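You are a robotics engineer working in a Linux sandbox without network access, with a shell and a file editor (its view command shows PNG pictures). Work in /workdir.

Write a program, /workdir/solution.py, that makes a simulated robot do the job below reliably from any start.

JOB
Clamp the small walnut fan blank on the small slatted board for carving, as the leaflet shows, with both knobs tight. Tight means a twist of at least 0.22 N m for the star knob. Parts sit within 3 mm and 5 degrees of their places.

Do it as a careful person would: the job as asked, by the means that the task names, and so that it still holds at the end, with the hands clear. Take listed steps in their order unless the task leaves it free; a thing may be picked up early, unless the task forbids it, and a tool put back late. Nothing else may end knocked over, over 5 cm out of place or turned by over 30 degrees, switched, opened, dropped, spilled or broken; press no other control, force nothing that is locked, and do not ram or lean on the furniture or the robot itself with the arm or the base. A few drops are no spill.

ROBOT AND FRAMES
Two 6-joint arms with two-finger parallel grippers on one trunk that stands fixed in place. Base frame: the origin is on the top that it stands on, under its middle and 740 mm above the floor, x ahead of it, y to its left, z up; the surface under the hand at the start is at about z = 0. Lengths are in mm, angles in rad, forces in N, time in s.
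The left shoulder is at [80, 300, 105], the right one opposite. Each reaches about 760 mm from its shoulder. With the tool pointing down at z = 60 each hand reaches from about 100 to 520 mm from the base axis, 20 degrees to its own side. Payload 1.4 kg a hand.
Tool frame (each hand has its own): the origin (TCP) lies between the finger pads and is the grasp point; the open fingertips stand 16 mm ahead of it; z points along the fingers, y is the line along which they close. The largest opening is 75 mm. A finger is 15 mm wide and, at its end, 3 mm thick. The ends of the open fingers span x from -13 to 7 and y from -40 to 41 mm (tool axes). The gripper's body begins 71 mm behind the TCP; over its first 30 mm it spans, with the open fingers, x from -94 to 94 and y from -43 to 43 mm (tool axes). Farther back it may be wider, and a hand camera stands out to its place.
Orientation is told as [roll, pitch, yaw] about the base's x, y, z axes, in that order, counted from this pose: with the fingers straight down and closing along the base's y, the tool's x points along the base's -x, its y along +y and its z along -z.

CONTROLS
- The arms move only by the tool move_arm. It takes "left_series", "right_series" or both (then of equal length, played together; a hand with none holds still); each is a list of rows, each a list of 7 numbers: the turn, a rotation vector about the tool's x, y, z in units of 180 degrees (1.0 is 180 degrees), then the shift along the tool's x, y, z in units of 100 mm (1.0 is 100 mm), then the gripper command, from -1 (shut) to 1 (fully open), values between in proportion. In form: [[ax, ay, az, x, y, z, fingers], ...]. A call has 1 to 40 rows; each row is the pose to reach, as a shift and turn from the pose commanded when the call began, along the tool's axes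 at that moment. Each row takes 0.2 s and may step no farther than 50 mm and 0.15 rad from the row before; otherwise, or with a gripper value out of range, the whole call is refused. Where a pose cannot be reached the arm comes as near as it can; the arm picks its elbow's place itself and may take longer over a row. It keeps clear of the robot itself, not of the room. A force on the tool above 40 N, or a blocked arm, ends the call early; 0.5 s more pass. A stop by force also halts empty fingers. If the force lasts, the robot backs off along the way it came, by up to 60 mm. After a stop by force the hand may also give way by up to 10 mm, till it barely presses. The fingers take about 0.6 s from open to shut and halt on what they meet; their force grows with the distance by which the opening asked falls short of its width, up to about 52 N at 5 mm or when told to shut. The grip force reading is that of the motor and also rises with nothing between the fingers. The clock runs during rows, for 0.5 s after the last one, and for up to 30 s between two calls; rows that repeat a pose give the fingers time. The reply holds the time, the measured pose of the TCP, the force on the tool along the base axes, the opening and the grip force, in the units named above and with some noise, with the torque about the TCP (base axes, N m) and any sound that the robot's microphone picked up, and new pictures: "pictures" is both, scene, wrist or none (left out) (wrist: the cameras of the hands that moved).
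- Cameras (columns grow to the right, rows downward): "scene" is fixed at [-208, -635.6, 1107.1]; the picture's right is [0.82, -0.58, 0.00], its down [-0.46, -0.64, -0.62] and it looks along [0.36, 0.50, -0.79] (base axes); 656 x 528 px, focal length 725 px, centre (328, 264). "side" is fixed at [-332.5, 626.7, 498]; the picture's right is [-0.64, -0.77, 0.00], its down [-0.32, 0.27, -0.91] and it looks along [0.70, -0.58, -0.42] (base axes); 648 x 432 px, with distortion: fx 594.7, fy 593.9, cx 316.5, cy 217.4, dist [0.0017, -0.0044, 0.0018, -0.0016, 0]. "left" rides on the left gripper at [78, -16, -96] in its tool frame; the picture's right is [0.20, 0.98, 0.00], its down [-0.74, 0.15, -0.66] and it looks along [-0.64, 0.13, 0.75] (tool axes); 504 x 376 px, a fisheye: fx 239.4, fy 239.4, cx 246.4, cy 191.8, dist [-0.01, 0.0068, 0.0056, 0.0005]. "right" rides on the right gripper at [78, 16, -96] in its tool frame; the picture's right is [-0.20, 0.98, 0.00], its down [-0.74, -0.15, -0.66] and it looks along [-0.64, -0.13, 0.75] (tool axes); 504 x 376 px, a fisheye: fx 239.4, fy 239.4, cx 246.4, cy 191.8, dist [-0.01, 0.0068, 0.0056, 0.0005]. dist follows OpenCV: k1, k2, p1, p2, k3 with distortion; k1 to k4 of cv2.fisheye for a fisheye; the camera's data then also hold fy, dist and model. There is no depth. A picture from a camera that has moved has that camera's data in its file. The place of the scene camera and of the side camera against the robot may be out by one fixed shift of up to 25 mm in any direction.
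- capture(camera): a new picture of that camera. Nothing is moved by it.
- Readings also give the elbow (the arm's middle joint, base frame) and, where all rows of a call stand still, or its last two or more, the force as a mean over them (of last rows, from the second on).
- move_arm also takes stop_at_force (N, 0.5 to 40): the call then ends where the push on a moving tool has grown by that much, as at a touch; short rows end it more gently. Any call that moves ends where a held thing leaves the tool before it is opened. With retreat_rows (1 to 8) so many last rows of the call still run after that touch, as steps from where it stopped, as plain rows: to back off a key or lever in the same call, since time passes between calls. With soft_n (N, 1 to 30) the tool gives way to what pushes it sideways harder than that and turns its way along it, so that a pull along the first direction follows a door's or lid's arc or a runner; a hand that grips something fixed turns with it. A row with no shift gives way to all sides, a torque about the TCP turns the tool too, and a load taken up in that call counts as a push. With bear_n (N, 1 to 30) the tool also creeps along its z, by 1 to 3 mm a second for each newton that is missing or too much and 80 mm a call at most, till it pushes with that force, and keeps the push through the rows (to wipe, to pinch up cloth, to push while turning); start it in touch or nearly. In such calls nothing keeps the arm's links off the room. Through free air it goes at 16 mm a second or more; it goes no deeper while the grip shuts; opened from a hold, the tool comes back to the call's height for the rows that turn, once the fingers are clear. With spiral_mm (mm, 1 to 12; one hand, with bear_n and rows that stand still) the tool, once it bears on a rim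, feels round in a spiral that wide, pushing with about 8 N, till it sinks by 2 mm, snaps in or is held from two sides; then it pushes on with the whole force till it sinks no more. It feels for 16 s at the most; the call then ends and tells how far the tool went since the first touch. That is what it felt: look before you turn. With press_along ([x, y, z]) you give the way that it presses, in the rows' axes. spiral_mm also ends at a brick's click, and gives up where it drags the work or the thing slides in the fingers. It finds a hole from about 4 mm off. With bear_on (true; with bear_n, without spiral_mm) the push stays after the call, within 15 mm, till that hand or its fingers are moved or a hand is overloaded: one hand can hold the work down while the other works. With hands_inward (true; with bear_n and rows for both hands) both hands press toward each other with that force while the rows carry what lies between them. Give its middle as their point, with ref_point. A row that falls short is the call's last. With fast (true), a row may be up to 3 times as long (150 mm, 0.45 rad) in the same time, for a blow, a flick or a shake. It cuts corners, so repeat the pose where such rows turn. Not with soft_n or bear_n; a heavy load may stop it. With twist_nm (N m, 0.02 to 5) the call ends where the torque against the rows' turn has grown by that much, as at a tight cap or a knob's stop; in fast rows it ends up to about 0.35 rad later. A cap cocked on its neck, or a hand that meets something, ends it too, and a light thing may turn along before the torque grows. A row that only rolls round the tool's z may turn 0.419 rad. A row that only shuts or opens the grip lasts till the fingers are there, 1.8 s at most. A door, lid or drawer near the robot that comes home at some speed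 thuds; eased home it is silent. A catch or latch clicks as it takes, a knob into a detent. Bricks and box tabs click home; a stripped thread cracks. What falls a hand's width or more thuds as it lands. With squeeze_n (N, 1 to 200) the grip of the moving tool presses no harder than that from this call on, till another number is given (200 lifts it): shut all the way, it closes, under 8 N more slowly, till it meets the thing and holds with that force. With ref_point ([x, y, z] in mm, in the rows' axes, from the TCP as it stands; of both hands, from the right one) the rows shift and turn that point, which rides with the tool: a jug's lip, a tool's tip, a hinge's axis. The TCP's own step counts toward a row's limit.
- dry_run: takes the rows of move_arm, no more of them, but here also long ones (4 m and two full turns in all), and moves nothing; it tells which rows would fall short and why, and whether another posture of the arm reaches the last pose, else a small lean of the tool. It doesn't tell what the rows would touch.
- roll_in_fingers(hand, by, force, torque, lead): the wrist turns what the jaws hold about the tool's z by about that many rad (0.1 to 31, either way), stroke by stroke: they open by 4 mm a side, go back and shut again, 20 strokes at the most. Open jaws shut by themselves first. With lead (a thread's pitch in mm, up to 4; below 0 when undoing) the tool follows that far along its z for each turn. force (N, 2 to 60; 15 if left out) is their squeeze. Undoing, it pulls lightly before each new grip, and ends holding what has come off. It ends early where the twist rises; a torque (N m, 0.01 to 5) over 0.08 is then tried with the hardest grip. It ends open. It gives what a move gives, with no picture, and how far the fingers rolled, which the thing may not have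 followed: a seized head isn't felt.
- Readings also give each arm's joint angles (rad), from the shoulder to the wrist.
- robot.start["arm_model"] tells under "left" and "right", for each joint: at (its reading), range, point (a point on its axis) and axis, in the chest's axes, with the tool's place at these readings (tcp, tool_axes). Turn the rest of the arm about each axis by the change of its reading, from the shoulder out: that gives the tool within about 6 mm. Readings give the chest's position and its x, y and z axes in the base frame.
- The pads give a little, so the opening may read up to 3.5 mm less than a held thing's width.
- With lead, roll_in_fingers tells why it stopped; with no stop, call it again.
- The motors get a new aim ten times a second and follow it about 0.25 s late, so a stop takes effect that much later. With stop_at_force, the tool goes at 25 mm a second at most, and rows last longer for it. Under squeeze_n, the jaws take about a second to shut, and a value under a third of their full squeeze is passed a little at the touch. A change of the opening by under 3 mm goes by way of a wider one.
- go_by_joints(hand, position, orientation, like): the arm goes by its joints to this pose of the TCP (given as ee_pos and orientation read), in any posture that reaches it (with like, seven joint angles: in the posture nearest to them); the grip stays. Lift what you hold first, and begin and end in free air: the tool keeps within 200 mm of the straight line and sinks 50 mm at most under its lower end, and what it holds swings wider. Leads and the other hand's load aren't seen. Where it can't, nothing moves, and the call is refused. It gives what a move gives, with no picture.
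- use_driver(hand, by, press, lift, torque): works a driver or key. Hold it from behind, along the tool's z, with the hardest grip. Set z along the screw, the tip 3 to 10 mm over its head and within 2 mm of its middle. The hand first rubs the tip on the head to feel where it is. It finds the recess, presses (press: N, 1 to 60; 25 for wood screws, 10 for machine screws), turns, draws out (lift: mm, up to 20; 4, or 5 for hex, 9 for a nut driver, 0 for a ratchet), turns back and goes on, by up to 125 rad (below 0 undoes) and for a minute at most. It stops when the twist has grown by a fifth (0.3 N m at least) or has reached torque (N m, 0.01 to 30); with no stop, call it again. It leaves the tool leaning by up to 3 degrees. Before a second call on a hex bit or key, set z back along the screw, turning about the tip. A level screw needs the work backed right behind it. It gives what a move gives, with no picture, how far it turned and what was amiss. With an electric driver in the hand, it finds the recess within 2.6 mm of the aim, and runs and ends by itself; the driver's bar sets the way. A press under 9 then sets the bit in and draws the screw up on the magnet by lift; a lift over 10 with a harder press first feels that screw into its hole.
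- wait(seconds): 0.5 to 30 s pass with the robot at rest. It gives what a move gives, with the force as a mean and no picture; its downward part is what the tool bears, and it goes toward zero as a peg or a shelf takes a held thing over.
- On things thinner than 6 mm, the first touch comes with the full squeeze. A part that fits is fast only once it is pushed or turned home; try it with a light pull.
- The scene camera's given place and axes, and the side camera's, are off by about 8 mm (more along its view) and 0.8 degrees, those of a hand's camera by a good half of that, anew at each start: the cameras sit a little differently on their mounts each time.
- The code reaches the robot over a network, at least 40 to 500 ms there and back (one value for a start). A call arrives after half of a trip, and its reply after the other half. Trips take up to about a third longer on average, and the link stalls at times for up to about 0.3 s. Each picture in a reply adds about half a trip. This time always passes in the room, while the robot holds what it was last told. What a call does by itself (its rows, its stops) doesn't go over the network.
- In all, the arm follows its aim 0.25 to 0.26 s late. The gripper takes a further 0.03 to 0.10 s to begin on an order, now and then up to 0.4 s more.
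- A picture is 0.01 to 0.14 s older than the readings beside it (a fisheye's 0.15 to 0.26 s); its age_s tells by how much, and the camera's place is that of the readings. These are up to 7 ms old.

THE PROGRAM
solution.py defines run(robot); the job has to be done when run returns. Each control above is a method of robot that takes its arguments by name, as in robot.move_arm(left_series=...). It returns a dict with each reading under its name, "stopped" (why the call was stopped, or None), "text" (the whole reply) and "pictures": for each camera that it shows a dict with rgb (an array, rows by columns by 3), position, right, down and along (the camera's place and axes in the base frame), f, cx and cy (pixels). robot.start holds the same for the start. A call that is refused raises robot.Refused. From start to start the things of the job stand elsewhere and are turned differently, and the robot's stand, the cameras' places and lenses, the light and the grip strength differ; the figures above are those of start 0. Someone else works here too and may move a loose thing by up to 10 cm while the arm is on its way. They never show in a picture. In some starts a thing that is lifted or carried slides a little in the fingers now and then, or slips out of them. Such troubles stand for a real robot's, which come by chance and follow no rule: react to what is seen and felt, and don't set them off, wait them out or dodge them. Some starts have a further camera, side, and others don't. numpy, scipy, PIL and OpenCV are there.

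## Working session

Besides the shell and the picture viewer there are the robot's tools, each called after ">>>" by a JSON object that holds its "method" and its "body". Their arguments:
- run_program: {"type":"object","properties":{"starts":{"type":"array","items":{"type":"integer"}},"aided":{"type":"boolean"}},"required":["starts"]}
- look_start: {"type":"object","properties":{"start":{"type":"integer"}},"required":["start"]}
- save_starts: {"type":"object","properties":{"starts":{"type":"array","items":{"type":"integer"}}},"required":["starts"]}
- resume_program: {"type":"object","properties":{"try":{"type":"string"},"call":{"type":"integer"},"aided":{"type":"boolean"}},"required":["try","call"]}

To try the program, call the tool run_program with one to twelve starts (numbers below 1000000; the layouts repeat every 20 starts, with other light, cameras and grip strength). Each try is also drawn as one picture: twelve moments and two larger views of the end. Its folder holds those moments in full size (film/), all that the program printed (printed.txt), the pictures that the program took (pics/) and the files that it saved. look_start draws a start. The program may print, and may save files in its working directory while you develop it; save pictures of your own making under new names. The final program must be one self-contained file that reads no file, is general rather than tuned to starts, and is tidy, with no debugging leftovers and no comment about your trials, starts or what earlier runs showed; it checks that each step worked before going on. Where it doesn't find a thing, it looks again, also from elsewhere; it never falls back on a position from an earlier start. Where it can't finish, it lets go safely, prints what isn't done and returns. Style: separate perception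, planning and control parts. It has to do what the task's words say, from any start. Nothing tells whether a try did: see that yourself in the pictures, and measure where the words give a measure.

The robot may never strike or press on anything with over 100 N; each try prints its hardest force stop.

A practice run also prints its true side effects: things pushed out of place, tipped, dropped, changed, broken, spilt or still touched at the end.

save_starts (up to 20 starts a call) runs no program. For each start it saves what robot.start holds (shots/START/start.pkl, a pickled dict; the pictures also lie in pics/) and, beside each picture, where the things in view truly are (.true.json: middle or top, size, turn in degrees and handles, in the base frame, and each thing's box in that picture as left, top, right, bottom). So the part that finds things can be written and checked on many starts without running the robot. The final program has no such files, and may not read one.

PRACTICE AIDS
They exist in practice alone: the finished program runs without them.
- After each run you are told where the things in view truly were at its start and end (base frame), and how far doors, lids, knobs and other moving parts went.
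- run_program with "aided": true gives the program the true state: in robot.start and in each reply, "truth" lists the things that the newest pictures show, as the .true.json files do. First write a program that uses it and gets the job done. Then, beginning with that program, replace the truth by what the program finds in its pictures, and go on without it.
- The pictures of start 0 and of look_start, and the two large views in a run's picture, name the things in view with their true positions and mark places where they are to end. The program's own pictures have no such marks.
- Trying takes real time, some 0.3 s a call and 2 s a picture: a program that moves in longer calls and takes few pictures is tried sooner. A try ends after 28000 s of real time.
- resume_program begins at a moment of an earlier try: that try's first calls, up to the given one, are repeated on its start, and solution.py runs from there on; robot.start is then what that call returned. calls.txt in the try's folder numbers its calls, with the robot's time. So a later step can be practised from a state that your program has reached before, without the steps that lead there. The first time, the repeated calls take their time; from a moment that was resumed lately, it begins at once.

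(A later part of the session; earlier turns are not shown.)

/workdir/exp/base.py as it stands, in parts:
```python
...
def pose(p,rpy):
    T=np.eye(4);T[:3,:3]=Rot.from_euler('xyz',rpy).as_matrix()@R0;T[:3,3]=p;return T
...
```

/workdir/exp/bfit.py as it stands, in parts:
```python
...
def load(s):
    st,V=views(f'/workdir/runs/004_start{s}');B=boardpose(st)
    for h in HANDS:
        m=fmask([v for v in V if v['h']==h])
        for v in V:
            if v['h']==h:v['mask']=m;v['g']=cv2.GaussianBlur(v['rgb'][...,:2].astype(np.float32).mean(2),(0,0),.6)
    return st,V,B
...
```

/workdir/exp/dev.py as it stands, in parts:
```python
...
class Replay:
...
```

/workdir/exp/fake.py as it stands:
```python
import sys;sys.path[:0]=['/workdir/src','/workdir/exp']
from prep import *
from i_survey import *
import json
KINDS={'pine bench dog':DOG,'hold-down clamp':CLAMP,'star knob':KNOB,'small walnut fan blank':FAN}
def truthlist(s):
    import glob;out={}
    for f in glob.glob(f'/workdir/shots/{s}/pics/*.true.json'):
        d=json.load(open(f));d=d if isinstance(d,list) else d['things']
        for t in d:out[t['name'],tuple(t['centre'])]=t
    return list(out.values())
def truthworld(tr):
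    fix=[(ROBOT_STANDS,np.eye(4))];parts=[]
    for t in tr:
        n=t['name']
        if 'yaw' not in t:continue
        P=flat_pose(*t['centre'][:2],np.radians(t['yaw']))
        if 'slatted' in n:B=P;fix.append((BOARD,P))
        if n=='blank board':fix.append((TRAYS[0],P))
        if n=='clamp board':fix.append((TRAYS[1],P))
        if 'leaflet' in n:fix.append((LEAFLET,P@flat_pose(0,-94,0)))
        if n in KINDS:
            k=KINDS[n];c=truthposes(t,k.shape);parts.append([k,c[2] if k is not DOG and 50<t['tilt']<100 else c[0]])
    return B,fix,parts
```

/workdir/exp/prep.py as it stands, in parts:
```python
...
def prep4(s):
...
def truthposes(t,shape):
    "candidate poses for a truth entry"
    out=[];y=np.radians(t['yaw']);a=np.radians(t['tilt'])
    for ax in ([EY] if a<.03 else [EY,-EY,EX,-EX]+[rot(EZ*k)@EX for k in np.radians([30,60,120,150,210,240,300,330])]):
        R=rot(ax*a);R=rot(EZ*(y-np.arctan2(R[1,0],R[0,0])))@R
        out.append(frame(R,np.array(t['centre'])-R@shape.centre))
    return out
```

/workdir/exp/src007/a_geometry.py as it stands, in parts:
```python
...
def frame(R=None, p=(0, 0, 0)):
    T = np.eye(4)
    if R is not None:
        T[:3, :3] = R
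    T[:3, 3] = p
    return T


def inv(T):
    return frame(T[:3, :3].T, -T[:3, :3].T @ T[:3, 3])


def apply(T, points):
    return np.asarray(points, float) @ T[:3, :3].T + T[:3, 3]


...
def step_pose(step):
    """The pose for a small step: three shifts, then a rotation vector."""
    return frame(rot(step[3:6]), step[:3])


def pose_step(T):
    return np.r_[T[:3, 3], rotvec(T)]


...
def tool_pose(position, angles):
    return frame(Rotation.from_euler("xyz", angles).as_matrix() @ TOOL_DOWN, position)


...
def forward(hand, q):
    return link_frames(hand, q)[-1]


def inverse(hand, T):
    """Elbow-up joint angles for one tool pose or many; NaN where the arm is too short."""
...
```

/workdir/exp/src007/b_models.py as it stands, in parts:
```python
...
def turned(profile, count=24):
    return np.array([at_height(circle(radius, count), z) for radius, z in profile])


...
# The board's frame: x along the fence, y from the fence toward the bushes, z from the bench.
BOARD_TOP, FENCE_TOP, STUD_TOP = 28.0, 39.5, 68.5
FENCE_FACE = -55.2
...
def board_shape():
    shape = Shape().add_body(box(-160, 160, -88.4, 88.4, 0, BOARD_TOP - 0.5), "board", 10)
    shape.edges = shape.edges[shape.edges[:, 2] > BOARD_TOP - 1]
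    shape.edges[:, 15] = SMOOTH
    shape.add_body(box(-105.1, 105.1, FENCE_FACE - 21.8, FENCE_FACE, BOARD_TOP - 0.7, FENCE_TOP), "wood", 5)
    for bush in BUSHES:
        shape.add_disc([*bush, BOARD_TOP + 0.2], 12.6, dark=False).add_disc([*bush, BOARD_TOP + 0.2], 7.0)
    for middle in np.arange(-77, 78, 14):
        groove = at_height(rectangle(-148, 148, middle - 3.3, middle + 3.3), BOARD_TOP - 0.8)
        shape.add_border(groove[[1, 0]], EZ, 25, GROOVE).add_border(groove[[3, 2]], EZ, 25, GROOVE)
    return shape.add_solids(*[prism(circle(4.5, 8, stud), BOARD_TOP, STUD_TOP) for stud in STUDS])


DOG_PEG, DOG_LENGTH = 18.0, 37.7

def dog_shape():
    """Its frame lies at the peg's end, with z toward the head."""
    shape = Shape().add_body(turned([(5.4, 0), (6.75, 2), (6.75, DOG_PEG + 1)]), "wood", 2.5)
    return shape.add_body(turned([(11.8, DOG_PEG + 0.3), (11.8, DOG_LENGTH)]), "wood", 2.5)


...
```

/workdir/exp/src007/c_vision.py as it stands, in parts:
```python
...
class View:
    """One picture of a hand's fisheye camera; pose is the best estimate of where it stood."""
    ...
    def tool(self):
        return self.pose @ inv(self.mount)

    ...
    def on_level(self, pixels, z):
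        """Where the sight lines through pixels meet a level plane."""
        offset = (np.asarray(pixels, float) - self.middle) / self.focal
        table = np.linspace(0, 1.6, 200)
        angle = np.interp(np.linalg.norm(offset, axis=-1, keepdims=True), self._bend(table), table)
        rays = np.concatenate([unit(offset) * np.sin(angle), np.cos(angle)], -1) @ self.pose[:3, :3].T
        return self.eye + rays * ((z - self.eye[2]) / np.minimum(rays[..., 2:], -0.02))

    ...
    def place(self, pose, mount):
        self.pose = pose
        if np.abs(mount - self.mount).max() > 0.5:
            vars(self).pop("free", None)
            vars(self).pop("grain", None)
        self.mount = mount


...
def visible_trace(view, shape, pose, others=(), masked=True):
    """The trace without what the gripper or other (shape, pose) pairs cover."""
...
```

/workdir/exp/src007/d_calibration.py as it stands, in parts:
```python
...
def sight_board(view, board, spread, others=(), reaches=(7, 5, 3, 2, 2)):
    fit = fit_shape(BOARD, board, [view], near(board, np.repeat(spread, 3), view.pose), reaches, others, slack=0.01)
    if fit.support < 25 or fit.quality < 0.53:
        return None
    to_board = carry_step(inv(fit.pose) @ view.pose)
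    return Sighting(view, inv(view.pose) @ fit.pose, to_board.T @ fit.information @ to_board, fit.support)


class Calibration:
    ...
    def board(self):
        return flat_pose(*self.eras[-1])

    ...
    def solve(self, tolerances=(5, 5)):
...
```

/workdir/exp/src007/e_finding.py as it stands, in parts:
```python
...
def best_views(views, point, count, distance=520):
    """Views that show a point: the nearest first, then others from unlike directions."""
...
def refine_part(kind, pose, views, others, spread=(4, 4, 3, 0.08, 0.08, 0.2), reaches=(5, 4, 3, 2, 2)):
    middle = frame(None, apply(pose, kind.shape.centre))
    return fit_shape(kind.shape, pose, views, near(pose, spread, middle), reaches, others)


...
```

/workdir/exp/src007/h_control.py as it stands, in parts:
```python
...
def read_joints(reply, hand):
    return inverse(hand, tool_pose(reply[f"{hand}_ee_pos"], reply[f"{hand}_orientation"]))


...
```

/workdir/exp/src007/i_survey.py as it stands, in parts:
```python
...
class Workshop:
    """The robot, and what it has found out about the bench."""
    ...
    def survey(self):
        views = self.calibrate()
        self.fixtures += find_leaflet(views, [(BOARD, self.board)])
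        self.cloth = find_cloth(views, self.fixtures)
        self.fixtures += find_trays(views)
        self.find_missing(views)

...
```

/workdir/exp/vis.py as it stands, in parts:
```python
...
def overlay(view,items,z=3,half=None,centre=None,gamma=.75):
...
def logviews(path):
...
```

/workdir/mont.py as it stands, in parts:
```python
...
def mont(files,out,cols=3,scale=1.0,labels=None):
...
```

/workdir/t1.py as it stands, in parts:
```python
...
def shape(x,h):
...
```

```bash
cd /workdir && tail -32 runs/010_start17/all.txt | cut -c1-200; awk '{print $2}' runs/010_start17/all.txt | grep -v '\[' | tr '\n' ' '; ls runs/010_start17; python3 - <<'E'
import pickle
L=pickle.load(open('/workdir/runs/010_start17/log.pkl','rb'))
print(L[-2][2]['text'])
print([k for k in L[-2][2]])
print([t for t in L[-1][2]['truth'] if t['name']=='star knob'])
E
```

```text
1730 0.9 t552 F[0.6, -0.5, 0.0] M[-0.38, -0.35, 0.05] w31.2/51 
1740 0.8 t553 F[1.1, -2.2, -0.1] M[-0.1, -0.39, 0.03] w31.2/52 
1740 [ 0.5 -0.3 -0.2] [('small', [350.0, 30.0, 34.0], -90.0, 0), ('hold-', [328.0, 139.0, 44.0], -90.0, 0), ('star ', [328.0, 143.0, 75.0], 91.0, 0)]
1750 1.6 t564 F[0.4, -0.5, 1.0] M[0.14, 0.84, 0.03] w31.2/51 
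1760 0.9 t565 F[-3.2, 0.0, 0.9] M[0.09, 0.31, 0.13] w31.2/51 
1770 0.8 t566 F[-4.0, 0.5, -0.1] M[0.32, -0.08, 0.08] w31.2/50 
1780 1.4 t567 F[3.0, -1.9, 3.5] M[0.46, 0.59, 0.07] w31.2/50 
1790 1.2 t568 F[1.6, 0.0, 1.1] M[0.35, 0.64, 0.06] w31.2/51 
1800 1.2 t569 F[0.6, 0.5, 0.1] M[0.33, 0.53, 0.08] w31.2/51 
1810 1.0 t570 F[1.8, 1.2, 0.5] M[0.27, 0.47, 0.04] w31.2/50 
1820 1.0 t571 F[0.9, 0.5, 0.0] M[0.27, 0.44, 0.07] w31.2/50 
1830 0.6 t572 F[-2.2, 1.3, 0.3] M[-0.06, -0.07, 0.06] w31.2/51 
1840 1.0 t573 F[-2.8, 2.6, 0.6] M[-0.17, -0.38, 0.09] w31.2/51 
1850 0.6 t574 F[-2.5, 4.4, 0.0] M[-0.26, 0.05, 0.0] w31.2/51 
1860 0.9 t575 F[-3.4, 0.9, 0.5] M[0.18, -0.21, 0.07] w31.2/51 
1870 0.9 t576 F[-1.7, 0.2, 0.1] M[0.01, -0.18, 0.05] w31.2/51 
1880 1.0 t577 F[1.7, -2.1, 1.9] M[-0.07, -0.38, 0.13] w31.2/50 
1890 0.9 t578 F[-0.9, -0.4, 1.0] M[-0.13, -0.54, 0.06] w31.2/51 
1900 0.7 t579 F[2.4, -1.2, 2.0] M[0.12, -0.19, 0.05] w31.2/51 
1910 0.4 t580 F[3.6, -3.8, 3.2] M[0.21, 0.29, 0.07] w31.2/51 
1920 0.2 t581 F[4.1, -3.0, 2.7] M[0.28, 0.4, 0.1] w31.2/50 
1930 0.8 t582 F[-0.1, -1.5, 1.6] M[-0.04, -0.29, 0.06] w31.2/50 
1940 0.9 t583 F[5.4, -2.8, 1.4] M[0.08, 0.44, 0.06] w31.2/51 
1950 1.3 t584 F[-1.5, 0.7, 0.6] M[-0.35, -0.87, 0.09] w31.2/51 
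1960 1.5 t585 F[-1.3, 0.9, 0.8] M[-0.62, -0.88, 0.1] w31.2/51 
1970 0.1 t586 F[2.8, -2.1, 1.6] M[-0.04, 0.35, 0.04] w31.2/51 
1980 0.2 t588 F[2.5, -3.5, 0.2] M[0.16, -0.17, 0.12] w31.2/51 
1980 [ 0.1 -0.4 -0.3] [('small', [350.0, 30.0, 34.0], -90.0, 0), ('hold-', [328.0, 139.0, 44.0], -90.0, 0), ('star ', [328.0, 143.0, 74.0], -150.0, 0)]
1990 1.7 t598 F[1.0, 0.9, -0.6] M[0.17, 0.77, 0.16] w31.2/51 
2000 2.0 t599 F[0.0, -0.4, -0.5] M[0.17, 0.7, 0.15] w31.2/52 
2010 2.6 t600 F[-6.7, -0.7, -0.3] M[0.26, -0.35, 0.34] w31.2/50 
2020 3.4 t601 F[-3.1, -0.3, 0.2] M[0.32, -0.15, 0.44] w31.2/51 
0.9 1.3 0.7 1.2 1.2 1.0 1.1 1.6 1.6 1.6 1.0 1.4 1.2 1.0 1.0 1.0 1.1 1.1 0.5 0.4 0.7 0.9 0.6 0.8 0.6 0.9 1.1 0.8 0.9 1.0 1.0 1.3 1.2 1.3 1.1 1.2 1.1 1.1 0.3 0.5 -0.1 0.8 0.6 0.9 1.1 0.9 0.9 1.1 1.0 0.8 0.7 1.2 0.6 0.9 1.2 0.8 0.8 1.4 1.7 1.0 1.5 1.3 0.9 0.5 0.2 1.2 1.2 0.7 1.0 0.9 1.2 1.0 0.8 1.0 0.6 0.6 0.5 1.1 1.1 1.2 0.9 1.2 0.9 1.2 1.0 1.3 1.3 0.9 0.8 1.6 0.9 0.8 1.4 1.2 1.2 1.0 1.0 0.6 1.0 0.6 0.9 0.9 1.0 0.9 0.7 0.4 0.2 0.8 0.9 1.3 1.5 0.1 0.2 1.7 2.0 2.6 3.4 all.txt
calls.txt
film
film.png
log.pkl
o01_hover.jpg
o02_held.jpg
o03_entry.jpg
o04_end.jpg
o05_hover.jpg
o06_held.jpg
o07_entry.jpg
o08_end.jpg
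o09_hover.jpg
o10_held.jpg
o11_entry.jpg
o12_end.jpg
o13_hover.jpg
o14_held.jpg
o15_entry.jpg
o16_end.jpg
o17_hover.jpg
o18_held.jpg
o19_entry.jpg
o20_end.jpg
o21_hover.jpg
o22_held.jpg
o23_entry.jpg
o24_end.jpg
o25_hover.jpg
o26_held.jpg
o27_end.jpg
o28_hover.jpg
o29_held.jpg
o30_entry.jpg
pics
printed.txt
solution.py
t: 615.3
left_ee_pos: [327.2, 139.6, 85.2]
left_orientation: [-0.035, 0.026, 0.51]
left_force: [-1.0, 0.8, 0.6]
left_mean force: [-1.92, -0.08, 0.3]
left_moment: [0.38, 0.2, 0.91]
left_gripper_width: 31.2
left_gripper_force: 51.0
left_joint angles: [0.407, 0.243, 0.0, 1.717, 1.171, 1.529, 0.916]
left_elbow: [136.0, 266.8, 361.2]
right_ee_pos: [276.7, -389.8, 273.9]
right_orientation: [0.0, -0.538, -0.4]
right_force: [-0.2, -0.4, 0.3]
right_mean force: [-0.04, 0.08, -0.06]
right_moment: [-0.03, 0.02, -0.02]
right_gripper_width: 42.9
right_gripper_force: 0.1
right_joint angles: [-0.391, -0.297, 0.0, 1.494, 1.407, 1.574, 0.007]
right_elbow: [7.1, -278.1, 357.9]
left joints allow a turn about the tool's z of: [2.967, -1.222]
chest position: [0.1, -0.0, 105.0]
chest axes: [[1.0, 0.0, 0.0], [0.0, 1.0, 0.0], [0.0, 0.0, 1.0]]
['stopped', 'text', 't', 'left_ee_pos', 'left_orientation', 'left_force', 'left_mean force', 'left_moment', 'left_gripper_width', 'left_gripper_force', 'left_joint angles', 'left_elbow', 'right_ee_pos', 'right_orientation', 'right_force', 'right_mean force', 'right_moment', 'right_gripper_width', 'right_gripper_force', 'right_joint angles', 'right_elbow', "left joints allow a turn about the tool's z of", 'chest position', 'chest axes', 'truth', 'pictures']
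[{'name': 'star knob', 'centre': [352.0, -165.0, 22.0], 'size': [37.0, 32.0, 26.0], 'yaw': 98.0, 'tilt': 0, 'foot_top_z': [9.0, 35.0]}, {'name': 'star knob', 'centre': [328.0, 143.0, 74.0], 'size': [37.0, 32.0, 26.0], 'yaw': 150.0, 'tilt': 0, 'foot_top_z': [61.0, 87.0]}]
```

```bash
cd /workdir
cat runs/007_start17/printed.txt | cut -c1-230 | grep -v "^   in\|trim" | head -70; ls runs/007_start17/*.jpg | tr '\n' ' '
```

```text
[('fan blank', array([399.11, 321.37,  20.01])), ('bench dog', array([205.41, 212.45,  17.47])), ('bench dog', array([208.4 , 426.98,  16.99])), ('bench dog', array([219.77, 106.65,  16.24])), ('clamp', array([ 291.83, -289.09,   
bench dog left True 0.8783698272705078 [ 0.  0. 37.] [ 0.  0. -1.]
  hover q0.71 (array([205.59, 212.35,  17.2 ]), [206.0, 211.0, 19.0], -89.0, 0)
  down [array([0.11, 0.78, 1.14]), array([ 0.66, -0.8 ,  1.  ]), array([-0.46,  0.05, -0.19])]
  at q0.73 [-1.06  1.66 -0.31  0.    0.    0.01]
  shut t120 F[0.3, 0.7, 1.8] M[0.05, 0.01, 0.01] w22.4/50 
  inhand q0.69 [ 0.24  0.2  -0.2  -0.05  0.53 -0.  ] (array([410.4 ,  31.74,  66.68]), [410.0, 31.0, 67.0], 168.0, 1)
  appr [array([0.82, 0.25, 2.55]), array([ 0.13, -0.49,  0.73])]
  inhand q0.69 [ 0.01  0.13 -0.09 -0.05  0.09 -0.  ] (array([408.9 ,  31.32,  53.82]), [409.0, 30.0, 55.0], 168.0, 0)
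  appr [array([-1.21,  0.73, -2.04]), array([-1.36,  0.64, -0.13]), array([ 0.45, -1.54,  1.88])]
  end q0.74 [-2.1  -0.35  1.86  0.01 -0.02  0.06] (array([410.54,  32.99,  30.7 ]), [409.0, 31.0, 28.0], 168.0, 0)
bench dog left True 0.8288479936122894 [ 0.  0. 37.] [ 0.  0. -1.]
  hover q0.68 (array([220.91, 105.37,  16.15]), [220.0, 105.0, 19.0], 96.0, 0)
  down [array([ 1.36, -0.66,  2.14]), array([-0.27,  0.68,  0.5 ]), array([-0.11, -0.32, -0.14])]
  at q0.68 [ 0.28  0.46 -0.73  0.    0.01 -0.01]
  shut t147 F[-0.5, -0.5, 1.2] M[0.06, 0.06, -0.01] w22.4/51 
  inhand q0.51 [-0.89  0.44 -0.33 -0.19  0.63  0.  ] (array([382.97,  98.73,  66.15]), [384.0, 98.0, 69.0], 20.0, 1)
  appr [array([-0.72, -0.26,  2.57]), array([0.04, 0.1 , 0.97])]
  inhand q0.73 [-0.24  0.04 -0.24  0.01  0.37 -0.  ] (array([386.21, 100.84,  56.98]), [386.0, 100.0, 58.0], 21.0, 1)
  appr [array([ 0.53,  0.2 , -1.12]), array([ 1.15,  1.07, -1.01]), array([-0.61,  1.62, -2.25])]
  end q0.71 [-2.33  0.1   2.56 -0.01 -0.    0.04] (array([386.71, 102.28,  31.4 ]), [385.0, 99.0, 28.0], 20.0, 0)
bench dog left True 0.9789649736881256 [ 1.56  0.   36.86] [-0.17  0.   -0.98]
  hover q0.63 (array([207.83, 427.14,  16.71]), [208.0, 425.0, 19.0], -50.0, 0)
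  down [array([1.08, 0.05, 1.32]), array([0.42, 0.19, 0.72]), array([-0.92,  0.17, -0.06])]
  at q0.49 [-0.41  1.83 -0.94 -0.01 -0.01  0.01]
  shut t172 F[1.1, 0.8, 0.2] M[0.0, -0.02, -0.02] w22.4/52 
  inhand q0.43 [ 0.02  0.13 -0.31 -0.04  0.48 -0.  ] (array([386.89, -35.89,  67.89]), [386.0, -38.0, 68.0], 77.0, 1)
  appr [array([1.51, 0.81, 1.91]), array([-0.67, -0.21, -1.6 ])]
  inhand q0.58 [-0.07  0.08 -0.22 -0.02  0.14 -0.  ] (array([383.84, -38.14,  51.02]), [384.0, -40.0, 52.0], 77.0, 1)
  appr [array([-1.15, -0.09, -0.73]), array([ 0.25, -1.63, -0.41]), array([-1.03,  0.03, -2.44])]
  end q0.81 [-2.29 -0.72  2.22 -0.02  0.01  0.  ] (array([383.79, -40.29,  31.07]), [384.0, -39.0, 28.0], 76.0, 0)
fan blank left True 1.5269053406830546 [29.32 65.95 20.85] [ 0.  0. -1.]
  hover q0.75 (array([398.32, 321.93,  19.97]), [398.0, 320.0, 20.0], -90.0, 0)
  down [array([ 1.46, -1.16,  2.42]), array([-0.42, -0.14,  1.47]), array([ 0.11,  0.2 , -0.02])]
  at q0.75 [ 0.87 -0.1  -1.2   0.01  0.    0.  ]
  shut t200 F[1.4, -1.4, 0.7] M[0.1, 0.18, 0.01] w58.1/51 
  inhand q0.83 [-1.34 -1.02 -0.84  0.64  0.58  1.39] (array([347.99,  34.2 ,  71.39]), [349.0, 33.0, 71.0], -92.0, 1)
  appr [array([ 0.59,  0.86, -2.67]), array([ 0.71,  0.48, -0.19]), array([-0.09,  0.85, -0.49]), array([-0.56, -0.7 ,  0.45]), array([-2.48, -1.52, -1.33])]
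  inhand q0.87 [ 0.2   0.   -0.47  0.14 -0.2   0.1 ] (array([344.56,  29.36,  51.29]), [345.0, 28.0, 51.0], -90.0, 1)
  end q0.79 [-0.5   1.58 -0.41  0.    0.    0.  ] (array([347.27,  31.98,  38.65]), [347.0, 31.0, 38.0], -90.0, 0)
clamp right True 1.3374176275730134 [ 2.    0.   31.46] [-0.5   0.   -0.87]
  hover q0.84 (array([ 290.9 , -289.21,   26.07]), [291.0, -289.0, 26.0], 85.0, 0)
  down [array([0.4 , 0.96, 1.84]), array([-0.22,  0.15, -0.45]), array([-0.45,  0.02, -0.17])]
  at q0.65 [-0.72  0.11  0.87  0.   -0.   -0.  ]
  shut t234 F[0.3, 0.4, 2.6] M[-0.01, 0.03, -0.05] w21.3/51 
  inhand q0.32 [-1.29  0.11  0.14  0.05  0.63  0.08] (array([329.25, 139.06,  85.38]), [328.0, 136.0, 74.0], -91.0, 2)
  appr [array([ 0.71, -0.57, -1.05]), array([-0.93,  0.33, -2.06])]
  inhand q0.34 [-0.21 -0.1   0.14  0.06  0.21  0.03] (array([327.58, 140.59,  69.38]), [327.0, 137.0, 59.0], -90.0, 1)
  appr [array([ 0.11,  0.45, -0.47]), array([ 0.07,  0.14, -0.66]), array([-0.33,  0.19, -0.65])]
  end q0.53 [-1.45  1.38 -0.84  0.02  0.01 -0.  ] (array([328.29, 140.93,  43.97]), [327.0, 139.0, 44.0], -90.0, 0)
clamp right True 0.6680344831943512 [-1.56  0.   36.86] [ 0.17  0.   -0.98]
  hover q0.81 (array([ 205.59, -323.3 ,    7.85]), [206.0, -323.0, 8.0], 36.0, 18)
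  down [array([0.35, 1.03, 1.47]), array([0.1 , 0.07, 0.48]), array([-0.73, -0.37, -0.09])]
  at q0.69 [-0.99 -0.53  0.66  0.01  0.   -0.  ]
  shut t263 F[-1.2, 0.2, 1.9] M[0.04, -0.05, 0.01] w21.3/51 
  inhand q0.64 [ 0.95 -0.14 -0.95 -0.45 -0.08  0.15] (array([327.33, -79.22,  82.45]), [328.0, -81.0, 82.0], 89.0, 1)
  appr [array([ 0.7 , -0.25,  0.26]), array([0.24, 0.27, 0.23])]
  inhand q0.78 [ 0.47 -0.04 -0.74 -0.38  0.16 -0.08] (array([327.1 , -76.02,  73.36]), [327.0, -77.0, 72.0], 90.0, 1)
  appr [array([-0.13, -0.02,  0.09]), array([-0.4 ,  0.82, -0.44]), array([-0.79,  0.33, -1.23])]
  end q0.62 [-0.31 -0.13  0.36  0.01  0.01  0.01] (array([327.23, -77.01,  45.18]), [328.0, -77.0, 44.0], 90.0, 0)
star knob right False 5.5311255002021795 [-1.56  0.   28.36] [ 0.17  0.   -0.98]
  hover q0.86 (array([ 298.89, -170.53,   21.52]), [299.0, -171.0, 22.0], 10.0, 0)
  down [array([1.07, 1.39, 3.03]), array([-0.31,  0.3 , -0.6 ]), array([-1.16, -0.94, -0.29])]
  at q0.78 [-0.81 -0.5   0.15 -0.   -0.01 -0.02]
  shut t300 F[0.5, 0.6, 0.6] M[-0.03, 0.03, 0.02] w31.2/51 
  inhand q0.59 [-0.96 -0.23 -0.34  0.16  0.78  0.02] (array([112.14,  69.98,  53.43]), [112.0, 68.0, 54.0], 90.0, 1)
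  set [array([1.25, 0.44, 3.07]), array([0.18, 0.22, 0.55]), array([-0.  , -0.18, -0.41])]
  end q0.75 [-0.37  0.06 -0.63  0.01  0.01  0.  ] (array([110.01,  69.7 ,  13.47]), [111.0, 67.0, 13.0], 90.0, 0)
star knob left True 0.5079767209291458 [ 0.   0.  23.5] [ 0.  0. -1.]
  hover q0.76 (array([109.16,  68.34,  12.91]), [111.0, 67.0, 13.0], 90.0, 0)
runs/007_start17/o01_hover.jpg runs/007_start17/o02_held.jpg runs/007_start17/o03_entry.jpg runs/007_start17/o04_end.jpg runs/007_start17/o05_hover.jpg runs/007_start17/o06_held.jpg runs/007_start17/o07_entry.jpg runs/007_start17/o08_end.jpg runs/007_start17/o09_hover.jpg runs/007_start17/o10_held.jpg runs/007_start17/o11_entry.jpg runs/007_start17/o12_end.jpg runs/007_start17/o13_hover.jpg runs/007_start17/o14_held.jpg runs/007_start17/o15_entry.jpg runs/007_start17/o16_end.jpg runs/007_start17/o17_hover.jpg runs/007_start17/o18_held.jpg runs/007_start17/o19_entry.jpg runs/007_start17/o20_end.jpg runs/007_start17/o21_hover.jpg runs/007_start17/o22_held.jpg runs/007_start17/o23_entry.jpg runs/007_start17/o24_end.jpg runs/007_start17/o25_hover.jpg runs/007_start17/o26_held.jpg runs/007_start17/o27_end.jpg runs/007_start17/o28_hover.jpg runs/007_start17/o29_held.jpg runs/007_start17/o30_entry.jpg runs/007_start17/o31_end.jpg runs/007_start17/o32_hover.jpg runs/007_start17/o33_held.jpg runs/007_start17/o34_entry.jpg runs/007_start17/o35_end.jpg 
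```

```bash
cd /workdir && export OMP_NUM_THREADS=1 OPENBLAS_NUM_THREADS=1 && cat > t6.py <<'E'
import sys;sys.path.insert(0,'exp')
from fake import *
from dev import Replay
import pickle
for s in (17,9):
    w=Workshop(Replay(f'runs/007_start{s}',1000));w.survey()
    st,V=logviews(f'runs/007_start{s}')
    for v in V:w.calibration.place(v)
    for a in w.arms.values():a.robot=None
    for g in w.calibration.sightings:
        for k in('image','colour','free','grain'):vars(g.view).pop(k,None)
    pickle.dump((w,V),open(f'v/w7_{s}.pkl','wb'))
E
python3 t6.py; cat > t7.py <<'E'
import sys;sys.path.insert(0,'exp')
from fake import *
w,V=pickle.load(open('v/w7_17.pkl','rb'));ims=[]
for v in V[24:39]:
    g=sight_board(v,w.board,(1.5,.004),[],(5,3,2,2))
    if g:v.pose=w.board@inv(g.board)
    t=min([t for t in v.truth if KINDS.get(t['name']) is DOG],key=lambda t:np.linalg.norm(t['centre']-v.tool[:3,3]))
    P=frame(None,np.array(t['centre'])-DOG.shape.centre)
    f=refine_part(DOG,P,[v],[],(3,3,.01,.01,.01,.01))
    if len(ims)<15:ims.append(overlay(v,[(DOG.shape,f.pose)],3,45))
mont(ims,'v/a.png',5)
E
python3 t7.py
```

```text
(no output)
```

View /workdir/v/a.png

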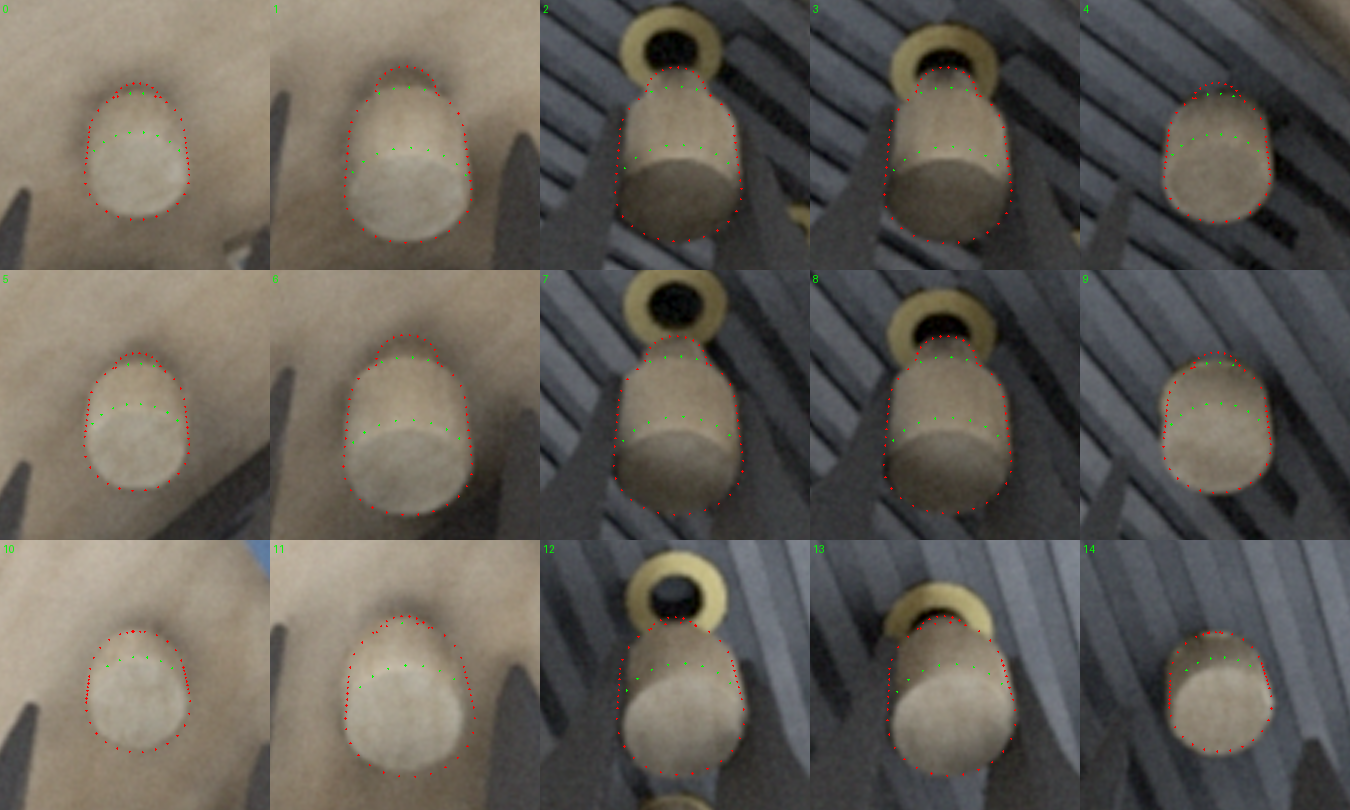

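```bash
cd /workdir && export OMP_NUM_THREADS=1 OPENBLAS_NUM_THREADS=1 && cat > t7.py <<'E'
import sys;sys.path.insert(0,'exp')
from fake import *
w,V=pickle.load(open('v/w7_17.pkl','rb'));S=set()
for v in V:
    for t in v.truth:
        if 'foot_top_z' in t and t['tilt']==0:S.add((t['name'],t['centre'][2],tuple(t['size']),tuple(t['foot_top_z'])))
for x in sorted(S):print(x)
E
python3 t7.py
```

```text
('blank board', 14.0, (220.0, 200.0, 28.0), (0.0, 28.0))
('clamp board', 16.0, (190.0, 140.0, 31.0), (0.0, 31.0))
('clamping leaflet', 133.0, (420.0, 193.0, 265.0), (0.0, 265.0))
('folded green t-shirt', -271.0, (286.0, 372.0, 20.0), (-280.0, -261.0))
('hold-down clamp', 26.0, (82.0, 22.0, 34.0), (9.0, 43.0))
('hold-down clamp', 44.0, (82.0, 22.0, 34.0), (27.0, 61.0))
('pine bench dog', 19.0, (24.0, 24.0, 38.0), (0.0, 38.0))
('pine bench dog', 28.0, (24.0, 24.0, 38.0), (9.0, 47.0))
('pine bench dog', 55.0, (24.0, 24.0, 38.0), (36.0, 74.0))
('small slatted board', 34.0, (320.0, 180.0, 68.0), (0.0, 69.0))
('small walnut fan blank', 20.0, (200.0, 100.0, 22.0), (9.0, 31.0))
('small walnut fan blank', 38.0, (200.0, 100.0, 22.0), (27.0, 49.0))
('star knob', 13.0, (37.0, 32.0, 26.0), (0.0, 26.0))
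('star knob', 22.0, (37.0, 32.0, 26.0), (9.0, 35.0))
('star knob', 80.0, (37.0, 32.0, 26.0), (67.0, 93.0))
('star knob', 81.0, (37.0, 32.0, 26.0), (68.0, 94.0))
('star knob', 90.0, (37.0, 32.0, 26.0), (77.0, 104.0))
('star knob', 93.0, (37.0, 32.0, 26.0), (80.0, 106.0))
('star knob', 114.0, (37.0, 32.0, 26.0), (101.0, 128.0))
```

```bash
cd /workdir && export OMP_NUM_THREADS=1 OPENBLAS_NUM_THREADS=1 && python3 - <<'E'
s=open('src/b_models.py').read()
s=s.replace("28.0, 39.5, 68.5","27.0, 39.1, 68.5").replace("0, BOARD_TOP - 0.5), \"board\"","0, BOARD_TOP), \"board\"").replace("BOARD_TOP - 0.7, FENCE_TOP","BOARD_TOP, FENCE_TOP").replace("BOARD_TOP + 0.2]","BOARD_TOP + 0.7]").replace("BOARD_TOP - 0.8)","BOARD_TOP - 0.2)")
s=s.replace("18.0, 37.7","18.0, 38.0").replace("turned([(11.8, DOG_PEG + 0.3), (11.8, DOG_LENGTH)])","turned([(12, DOG_PEG + 0.2), (12, DOG_LENGTH - 2.2), (10.8, DOG_LENGTH)])")
open('src/b_models.py','w').write(s)
E
rm v/cal4_*.pkl; python3 t6.py; cat > t7.py <<'E'
import sys;sys.path.insert(0,'exp')
from fake import *
D=[]
for s in (17,9):
    w,V=pickle.load(open(f'v/w7_{s}.pkl','rb'));D.append((s,V[:24],V[0].truth,w.board))
for s in (0,8,12):
    st,V,S,C=prep4(s);D.append((s,V,st['truth'],C.board))
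for s,V,tr,B in D:
    T={(t['name'],tuple(t['centre'])):t for v in V for t in v.truth if t['name'] in KINDS and t['tilt']==0}
    for t in T.values():
        k=KINDS[t['name']];P=truthposes(t,k.shape)[0];vs=best_views(V,np.array(t['centre']),4)
        f=refine_part(k,P,vs,[]);c=apply(f.pose,k.shape.centre)-t['centre']
        one=[(apply(refine_part(k,f.pose,[v],[],(9,9,9,.01,.01,.1)).pose,k.shape.centre)-t['centre'])[2] for v in vs]
        print(s,k.name,'q%.2f'%f.quality,c,np.array(one).round(1),[int(np.linalg.norm(v.eye-t['centre'])) for v in vs])
E
python3 t7.py
```

```text
17 fan blank q0.85 [ 0.75  1.27 -0.35] [-0.5 -0.3 -0.3 -1.3] [302, 317, 426, 366]
17 bench dog q0.63 [-0.52  1.2  -1.07] [-11.9  -0.1  -8.9  -2.2] [270, 272, 272, 442]
17 bench dog q0.66 [-0.32  1.85 -1.87] [-22.1 -14.3  -1.4  -2.9] [230, 272, 292, 361]
17 bench dog q0.74 [-0.11  1.67 -0.79] [ 1.1 -0.5  0.5 -0.8] [278, 325, 293, 476]
17 clamp q0.90 [ 0.51 -0.06 -0.42] [-0.6  0.5  0.1 -0.1] [299, 407, 305, 315]
17 star knob q0.86 [ 0.38  0.62 -1.13] [-2.9 -2.4 -2.8 -0.5] [273, 281, 291, 342]
17 star knob q0.88 [ 0.32  0.56 -0.92] [-1.  -4.3  0.3 -0.8] [247, 263, 320, 329]
9 fan blank q0.84 [ 0.02  0.94 -1.04] [-1.1 -1.3 -0.4 -1.2] [284, 313, 450, 363]
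9 bench dog q0.58 [-0.18  1.51 -0.47] [-2.8 15.1 -2.3 -1.8] [257, 286, 268, 470]
9 bench dog q0.53 [-0.69  0.82 -0.34] [-0.5  0.6 -0.3 -3.6] [261, 283, 335, 276]
9 bench dog q0.60 [-0.65  0.08 -1.04] [  0.5 -14.5  -4.8  -4.4] [211, 261, 276, 285]
9 star knob q0.82 [-0.42  0.19 -0.85] [-2.4 -1.4 -2.8 -2.8] [256, 286, 314, 472]
9 star knob q0.78 [ 0.32 -0.25 -0.03] [-5.7 -2.3 -2.7  0.5] [349, 387, 369, 407]
0 fan blank q0.90 [1.65 0.86 0.46] [ 0.2  0.8  0.5 -0.4] [162, 169, 262, 318]
0 bench dog q0.76 [0.8  0.37 0.34] [ 1.3  0.4 -1.   0.1] [163, 166, 289, 228]
0 bench dog q0.68 [1.37 0.58 0.83] [-0.4  1.2 -2.4  1.5] [158, 168, 250, 224]
0 bench dog q0.74 [ 0.4   0.03 -0.08] [-0.   0.8 -7.5 -1.1] [161, 166, 183, 252]
0 star knob q0.87 [-0.52 -1.64  0.1 ] [-0.4  0.  -0.8 -0.3] [168, 173, 227, 259]
0 star knob q0.85 [-0.44 -0.95  0.62] [ 1.1  1.1 -0.9  0. ] [161, 165, 233, 133]
8 bench dog q0.67 [-0.29 -0.3   0.34] [  0.7   0.7   0.4 -10.7] [160, 161, 195, 249]
8 bench dog q0.68 [-0.12 -0.36  0.07] [ 0.1 -0.8 -4.8  1. ] [160, 162, 186, 194]
8 star knob q0.80 [ 0.9  -0.64 -0.92] [-1.2 -1.2 -8.6 -5.6] [223, 311, 358, 317]
8 star knob q0.83 [-0.66 -0.57  0.57] [ 1.5  0.7  0.4 -1.4] [161, 171, 231, 224]
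12 fan blank q0.83 [-1.52  0.74 -1.41] [-1.3 -1.3 -1.8 -0.5] [156, 169, 164, 303]
12 bench dog q0.72 [-0.94  0.28 -0.53] [-0.6 -1.6 -0.1 -4.4] [162, 172, 239, 229]
12 bench dog q0.66 [-1.23 -0.04 -0.35] [-1.7 -0.5  0.  -2.1] [162, 173, 162, 145]
12 star knob q0.85 [ 0.27 -0.77 -0.67] [-0.7 -0.7 -3.2 -0.5] [171, 171, 267, 220]
12 star knob q0.83 [-0.09 -0.43 -0.16] [ 0.4 -0.8 -1.3 -0.3] [204, 265, 321, 332]
```

```bash
cd /workdir
export OMP_NUM_THREADS=1 OPENBLAS_NUM_THREADS=1 && cat > t8.py <<'E'
import sys;sys.path.insert(0,'exp')
from fake import *
L=pickle.load(open(sys.argv[1]+'/log.pkl','rb'));aim={};q={};n=0
for i,(nm,k,o) in enumerate(L):
    if nm=='go_by_joints':h=k['hand'];aim[h]=tool_pose(k['position'],k['orientation']);q[h]=read_joints(o,h)
    if nm=='move_arm':
        h='left' if 'left_series' in k else 'right';r=k[h+'_series'][-1];a0=inverse(h,aim[h]);aim[h]=aim[h]@step_pose(np.r_[np.array(r[3:6])*100,np.array(r[:3])*np.pi])
        a=inverse(h,aim[h]);m=read_joints(o,h);f=lambda x:' '.join('%4d'%round(v*1000) for v in x)
        if np.abs(a-a0).max()<.1 and i>60:print(i,'cmd',f((a-a0)[:5]),'| moved',f((m-q[h])[:5]),'| lag',f(a-m));n+=1
        elif i>60:print(i,' '*61,'lag',f(a-m))
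        q[h]=m
        if n>36:break
E
python3 t8.py runs/007_start17
```

```text
61 cmd    2    6   24  -30    0 | moved    0    7   25  -30    1 | lag   -1    1    5   -6    0   -1
63 cmd    0    0    0    0    0 | moved   -3    1    2   -4   -1 | lag    1    1    3   -2    1    4
64                                                               lag    1   -4  -10    8    0   -3
65                                                               lag   -5    6   -1   -1   -1    1
67 cmd    4    1   24  -21   10 | moved   -1    5   19  -20    4 | lag    0    3    5   -2    4    6
68 cmd    0    3   19  -17    3 | moved   -1    3   18  -17    3 | lag    1    3    6   -2    4    5
70 cmd    0   -1    9   -9    1 | moved    1   -3   21  -14    0 | lag    1    4   -6    3    5    4
71 cmd    2    2   -2   -3    1 | moved    1    2   -2    3   -1 | lag    2    5   -5   -3    7    1
72 cmd    3    1    6  -12    1 | moved    1    0    0  -12    2 | lag    4    6    1   -2    6    1
73 cmd    2    3   30  -29    0 | moved    3    1   34  -32    5 | lag    2    9   -3    1    1    2
74 cmd    1    9   57  -66    0 | moved    0    6   44  -51    1 | lag    3   12   10  -14    0    1
75 cmd    0    0    0    0    0 | moved    1    5   -9    0    2 | lag    2    7   19  -15   -3   -4
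76                                                               lag    2   -3    0   -2   -1   -1
78                                                               lag    0    4    5   -2   -1   -2
80 cmd   -4   17   39  -58   -1 | moved   -1   21   35  -55    0 | lag   -3    0    9   -6   -1    0
81 cmd   -4   19   53  -69   -1 | moved   -6   17   56  -68   -4 | lag   -1    3    6   -7    2   -2
82 cmd    1   10   16  -27    2 | moved    1    7   20  -32    3 | lag   -2    6    3   -1    2   -3
84 cmd    0    0    0    0    0 | moved    1    5    0    2    1 | lag   -3    1    3   -3    1   -2
85                                                               lag    2   -2  -11    7    2   -3
86                                                               lag    1    7   -3    0   -1    2
88 cmd   11    5   14  -17   12 | moved    7    5   11  -14    3 | lag    5    7    0   -2    8    2
89 cmd    4    7   13  -17    6 | moved    5    7   11  -15    8 | lag    4    7    2   -4    6    2
91 cmd    1    0   18  -17    6 | moved    4    8   11  -12    9 | lag    1   -2    9  -10    2    1
92 cmd   -2   -5   12  -12   -3 | moved   -4   -1   10  -12   -2 | lag    2   -5   11  -10    1    0
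93 cmd  -10   -3    9   -9   -2 | moved   -2   -8   25  -20    1 | lag   -6    0   -5    1   -1    0
94 cmd   -3    9   11  -19   -2 | moved   -4    6   -1  -12   -1 | lag   -5    3    7   -5   -2   -1
95 cmd   -1   16   51  -67    0 | moved   -2   11   45  -55    0 | lag   -4    7   13  -17   -2    0
96 cmd    0    0    0    0    0 | moved   -2   -2    3  -13   -2 | lag   -2    9   10   -4    1    0
97                                                               lag    0   -7   -7    4    0    0
99                                                               lag    6    9    2   -1    0    1
101 cmd    7   10   51  -63    1 | moved   10   22   46  -60    0 | lag    2   -2    7   -3    1    5
102 cmd    3   21   57  -76    1 | moved    3   16   58  -78    0 | lag    3    2    5   -2    1    5
103 cmd    1   13   19  -28    1 | moved   -4   10   22  -29   -1 | lag    7    5    2   -1    3    9
105 cmd    0    0    0    0    0 | moved    0    4    3   -2   -1 | lag    8    2   -1    1    4    8
106                                                               lag   -1   -1  -10    8    3    2
107                                                               lag   -3    5    4   -4    6   -5
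109 cmd   -7   -2   29  -29  -11 | moved   -6    4   24  -26   -5 | lag   -3   -1    9   -7    0   -2
110 cmd   -3   -1   24  -21    0 | moved   -5    1   27  -23    1 | lag   -2   -3    5   -4   -1   -1
112 cmd    0   -4    5   -7   -1 | moved    1    0    0    0    0 | lag   -2   -7   11  -12   -2   -1
113 cmd    3   -3   11  -14   -1 | moved    1   -2   11  -20    1 | lag   -1   -9   11   -6   -4    0
114 cmd    3   -2    9   -4   -2 | moved    1   -3   20  -11   -4 | lag    1   -7    0    1   -1    1
115 cmd    3    2   19  -22    2 | moved    3    3    7  -12    1 | lag    2   -7   11   -9    0   -1
116 cmd    0    7   59  -67    0 | moved    0    1   53  -57    0 | lag    2   -1   18  -18    0   -3
117 cmd    0    0    0    0    0 | moved    0    2   -3    0    2 | lag    2   -3   21  -18   -1   -3
118                                                               lag    1   -5    4   -4    0   -3
120                                                               lag    0    8    3   -2   -1   -1
122 cmd    3    6   48  -56   -3 | moved   -1   14   42  -53   -2 | lag    4    0   10   -6   -3    1
123 cmd    1   16   52  -64   -2 | moved    3   12   52  -60   -4 | lag    2    3    9   -9   -1    0
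124 cmd    2    9   17  -26    1 | moved   -2   10   17  -27    0 | lag    6    3    9   -8    1    1
```

```bash
cd /workdir && export OMP_NUM_THREADS=1 OPENBLAS_NUM_THREADS=1 && cat > t9.py <<'E'
import sys;sys.path.insert(0,'exp')
from fake import *
for run in('007_start17','007_start9'):
  st,V=logviews('runs/'+run)
  for h in HANDS:
    W=[v for v in V if v.hand==h]
    a=np.array([read_joints(v.m,h)-v.joints for v in W])*1000;b=np.array([qof(h,v.m[h+'_joint angles'])-v.joints for v in W])*1000
    p=np.array([pose_step(inv(forward(h,v.joints))@forward(h,read_joints(v.m,h))) for v in W])*[1,1,1,1e3,1e3,1e3]
    print(h,len(W),'ee',a.mean(0),a.std(0));print('   joints',b.mean(0),b.std(0));print('   pose',p.mean(0),p.std(0))
E
python3 t9.py
```

```text
left 37 ee [-0.4  -1.17 -0.77  1.84 -0.28 -0.4 ] [0.93 1.93 1.64 1.27 0.82 1.32]
   joints [-0.45 -1.46 -1.02  1.76  0.   -0.12] [1.18 1.74 1.09 0.8  0.76 1.01]
   pose [ 0.14  0.09 -0.49 -0.36 -0.25 -0.06] [0.29 0.35 0.45 1.63 0.8  1.09]
right 31 ee [-2.13 -2.35  6.12 -3.71 -0.61 -2.15] [1.87 1.43 2.1  1.34 0.98 2.1 ]
   joints [-2.13 -2.6   6.26 -3.65 -0.74 -1.75] [1.87 1.53 2.44 1.24 1.02 1.88]
   pose [ 0.36 -0.36  0.64 -0.43  0.11  0.04] [0.62 0.6  0.38 0.94 1.   1.32]
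left 17 ee [ 0.24  0.68 -2.12  1.64  0.38 -1.  ] [1.44 1.02 1.98 1.6  0.78 0.85]
   joints [ 0.03  0.47 -1.84  1.36  0.57 -0.8 ] [1.32 1.09 1.65 1.07 0.77 0.67]
   pose [ 0.02  0.12 -0.2   0.39 -0.35 -1.25] [0.23 0.28 0.34 0.77 1.03 1.34]
right 17 ee [-2.11  1.32  0.97 -1.77 -0.01 -2.87] [1.52 1.05 1.33 1.42 0.76 1.45]
   joints [-1.76  1.01  0.95 -1.87  0.14 -2.57] [1.38 1.31 1.16 1.24 1.08 1.38]
   pose [-0.32 -0.27  0.62  0.09 -0.01 -0.71] [0.41 0.54 0.25 0.99 0.87 0.8 ]
```

```bash
cd /workdir && export OMP_NUM_THREADS=1 OPENBLAS_NUM_THREADS=1 && cat > t9.py <<'E'
import sys;sys.path.insert(0,'exp')
from fake import *
for run in('007_start17','007_start9'):
  st,V=logviews('runs/'+run)
  for h in HANDS:
    W=[v for v in V if v.hand==h]
    p=np.array([np.array(v.m[h+'_ee_pos'])-forward(h,v.joints)[:3,3] for v in W])
    v0=View(h,st['pictures'][h],75,None)
    print(h,'base',p.mean(0),p.std(0),'start',np.array(st[h+'_ee_pos'])-forward(h,v0.joints)[:3,3])
    if run[-1]=='7' and h=='right':print(p[:24].T.round(1))
print(W[0].picture.keys());L=pickle.load(open('runs/007_start9/log.pkl','rb'));print(L[W[0].i][2].keys(),L[W[0].i][2]['text'])
E
python3 t9.py
```

```text
left base [-0.22  0.04  0.5 ] [0.31 0.3  0.43] start [-0.7   0.53  0.23]
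right base [-0.3  -0.81 -0.77] [0.25 0.28 0.29] start [-0.56 -1.18 -0.82]
[[-0.2 -0.6  0.2 -0.1 -0.4 -0.1 -0.6 -0.   0.   0.1 -0.6 -0.7 -0.5 -0.4 -0.1 -0.3  0.  -0.3 -0.4 -0.3 -0.1 -0.3 -0.6 -0.3]
 [-0.9 -1.  -1.3 -0.8 -0.6 -1.4 -0.5 -0.6 -0.9 -1.3 -0.7 -0.9 -1.1 -0.9 -0.6 -0.7 -1.1 -1.1 -0.9 -0.7 -0.8 -0.6 -0.4 -1.1]
 [-0.8 -1.  -0.4 -0.7 -0.9 -0.9 -0.7 -0.6 -0.8 -0.8 -1.3 -1.1 -0.6 -1.  -1.  -0.3 -0.7 -1.  -0.8 -0.9 -1.  -0.7 -0.  -0.9]]
left base [-0.01 -0.14  0.22] [0.26 0.2  0.35] start [-0.22 -0.23  0.09]
right base [ 0.51 -0.5  -0.62] [0.26 0.25 0.24] start [ 0.48 -0.36 -0.5 ]
dict_keys(['position', 'right', 'down', 'along', 'f', 'cx', 'cy', 'fy', 'dist', 'model', 'age_s', 'rgb'])
dict_keys(['stopped', 'text', 'taken', 'truth', 'pictures']) taken
```

```bash
cd /workdir && export OMP_NUM_THREADS=1 OPENBLAS_NUM_THREADS=1 && cat > t9.py <<'E'
import sys;sys.path.insert(0,'exp')
from fake import *
L=pickle.load(open('runs/007_start17/log.pkl','rb'))
R=np.array([o['right_ee_pos']+list(np.array(o['right_orientation'])*1e3) for n,k,o in L[62:120] if 'right_ee_pos' in o]);print('idle reading',R.std(0),np.diff(R,axis=0).std(0)/1.41)
for s in(17,9):
  w,V=pickle.load(open(f'v/w7_{s}.pkl','rb'));C=w.calibration;C.sightings=[]
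  for v in V:
    if visible_trace(v,BOARD,w.board)[1]>.25 and (g:=sight_board(v,w.board,(2,.006),[],(5,3,2,2))) and g.support>60:C.sightings.append(g)
  for src in('cam','reading'):
    if src=='reading':
        for v in V:v.joints=read_joints(v.m,v.hand)
    C.solve((10,5,5));r=[]
    for g in C.sightings:
        v=C.place(g.view);c=v.on_level([246,192],27);r.append(apply(v.pose@g.board@inv(C.board),c)-c)
    print(s,src,len(r),np.std(r,0))
E
python3 t9.py
```

```text
idle reading [0.06 0.12 0.12 0.26 0.59 0.62] [0.01 0.04 0.02 0.19 0.15 0.58]
17 cam 37 [0.53 0.46 0.64]
17 reading 37 [0.49 0.46 0.54]
9 cam 26 [0.42 0.36 0.63]
9 reading 26 [0.39 0.44 0.49]
```

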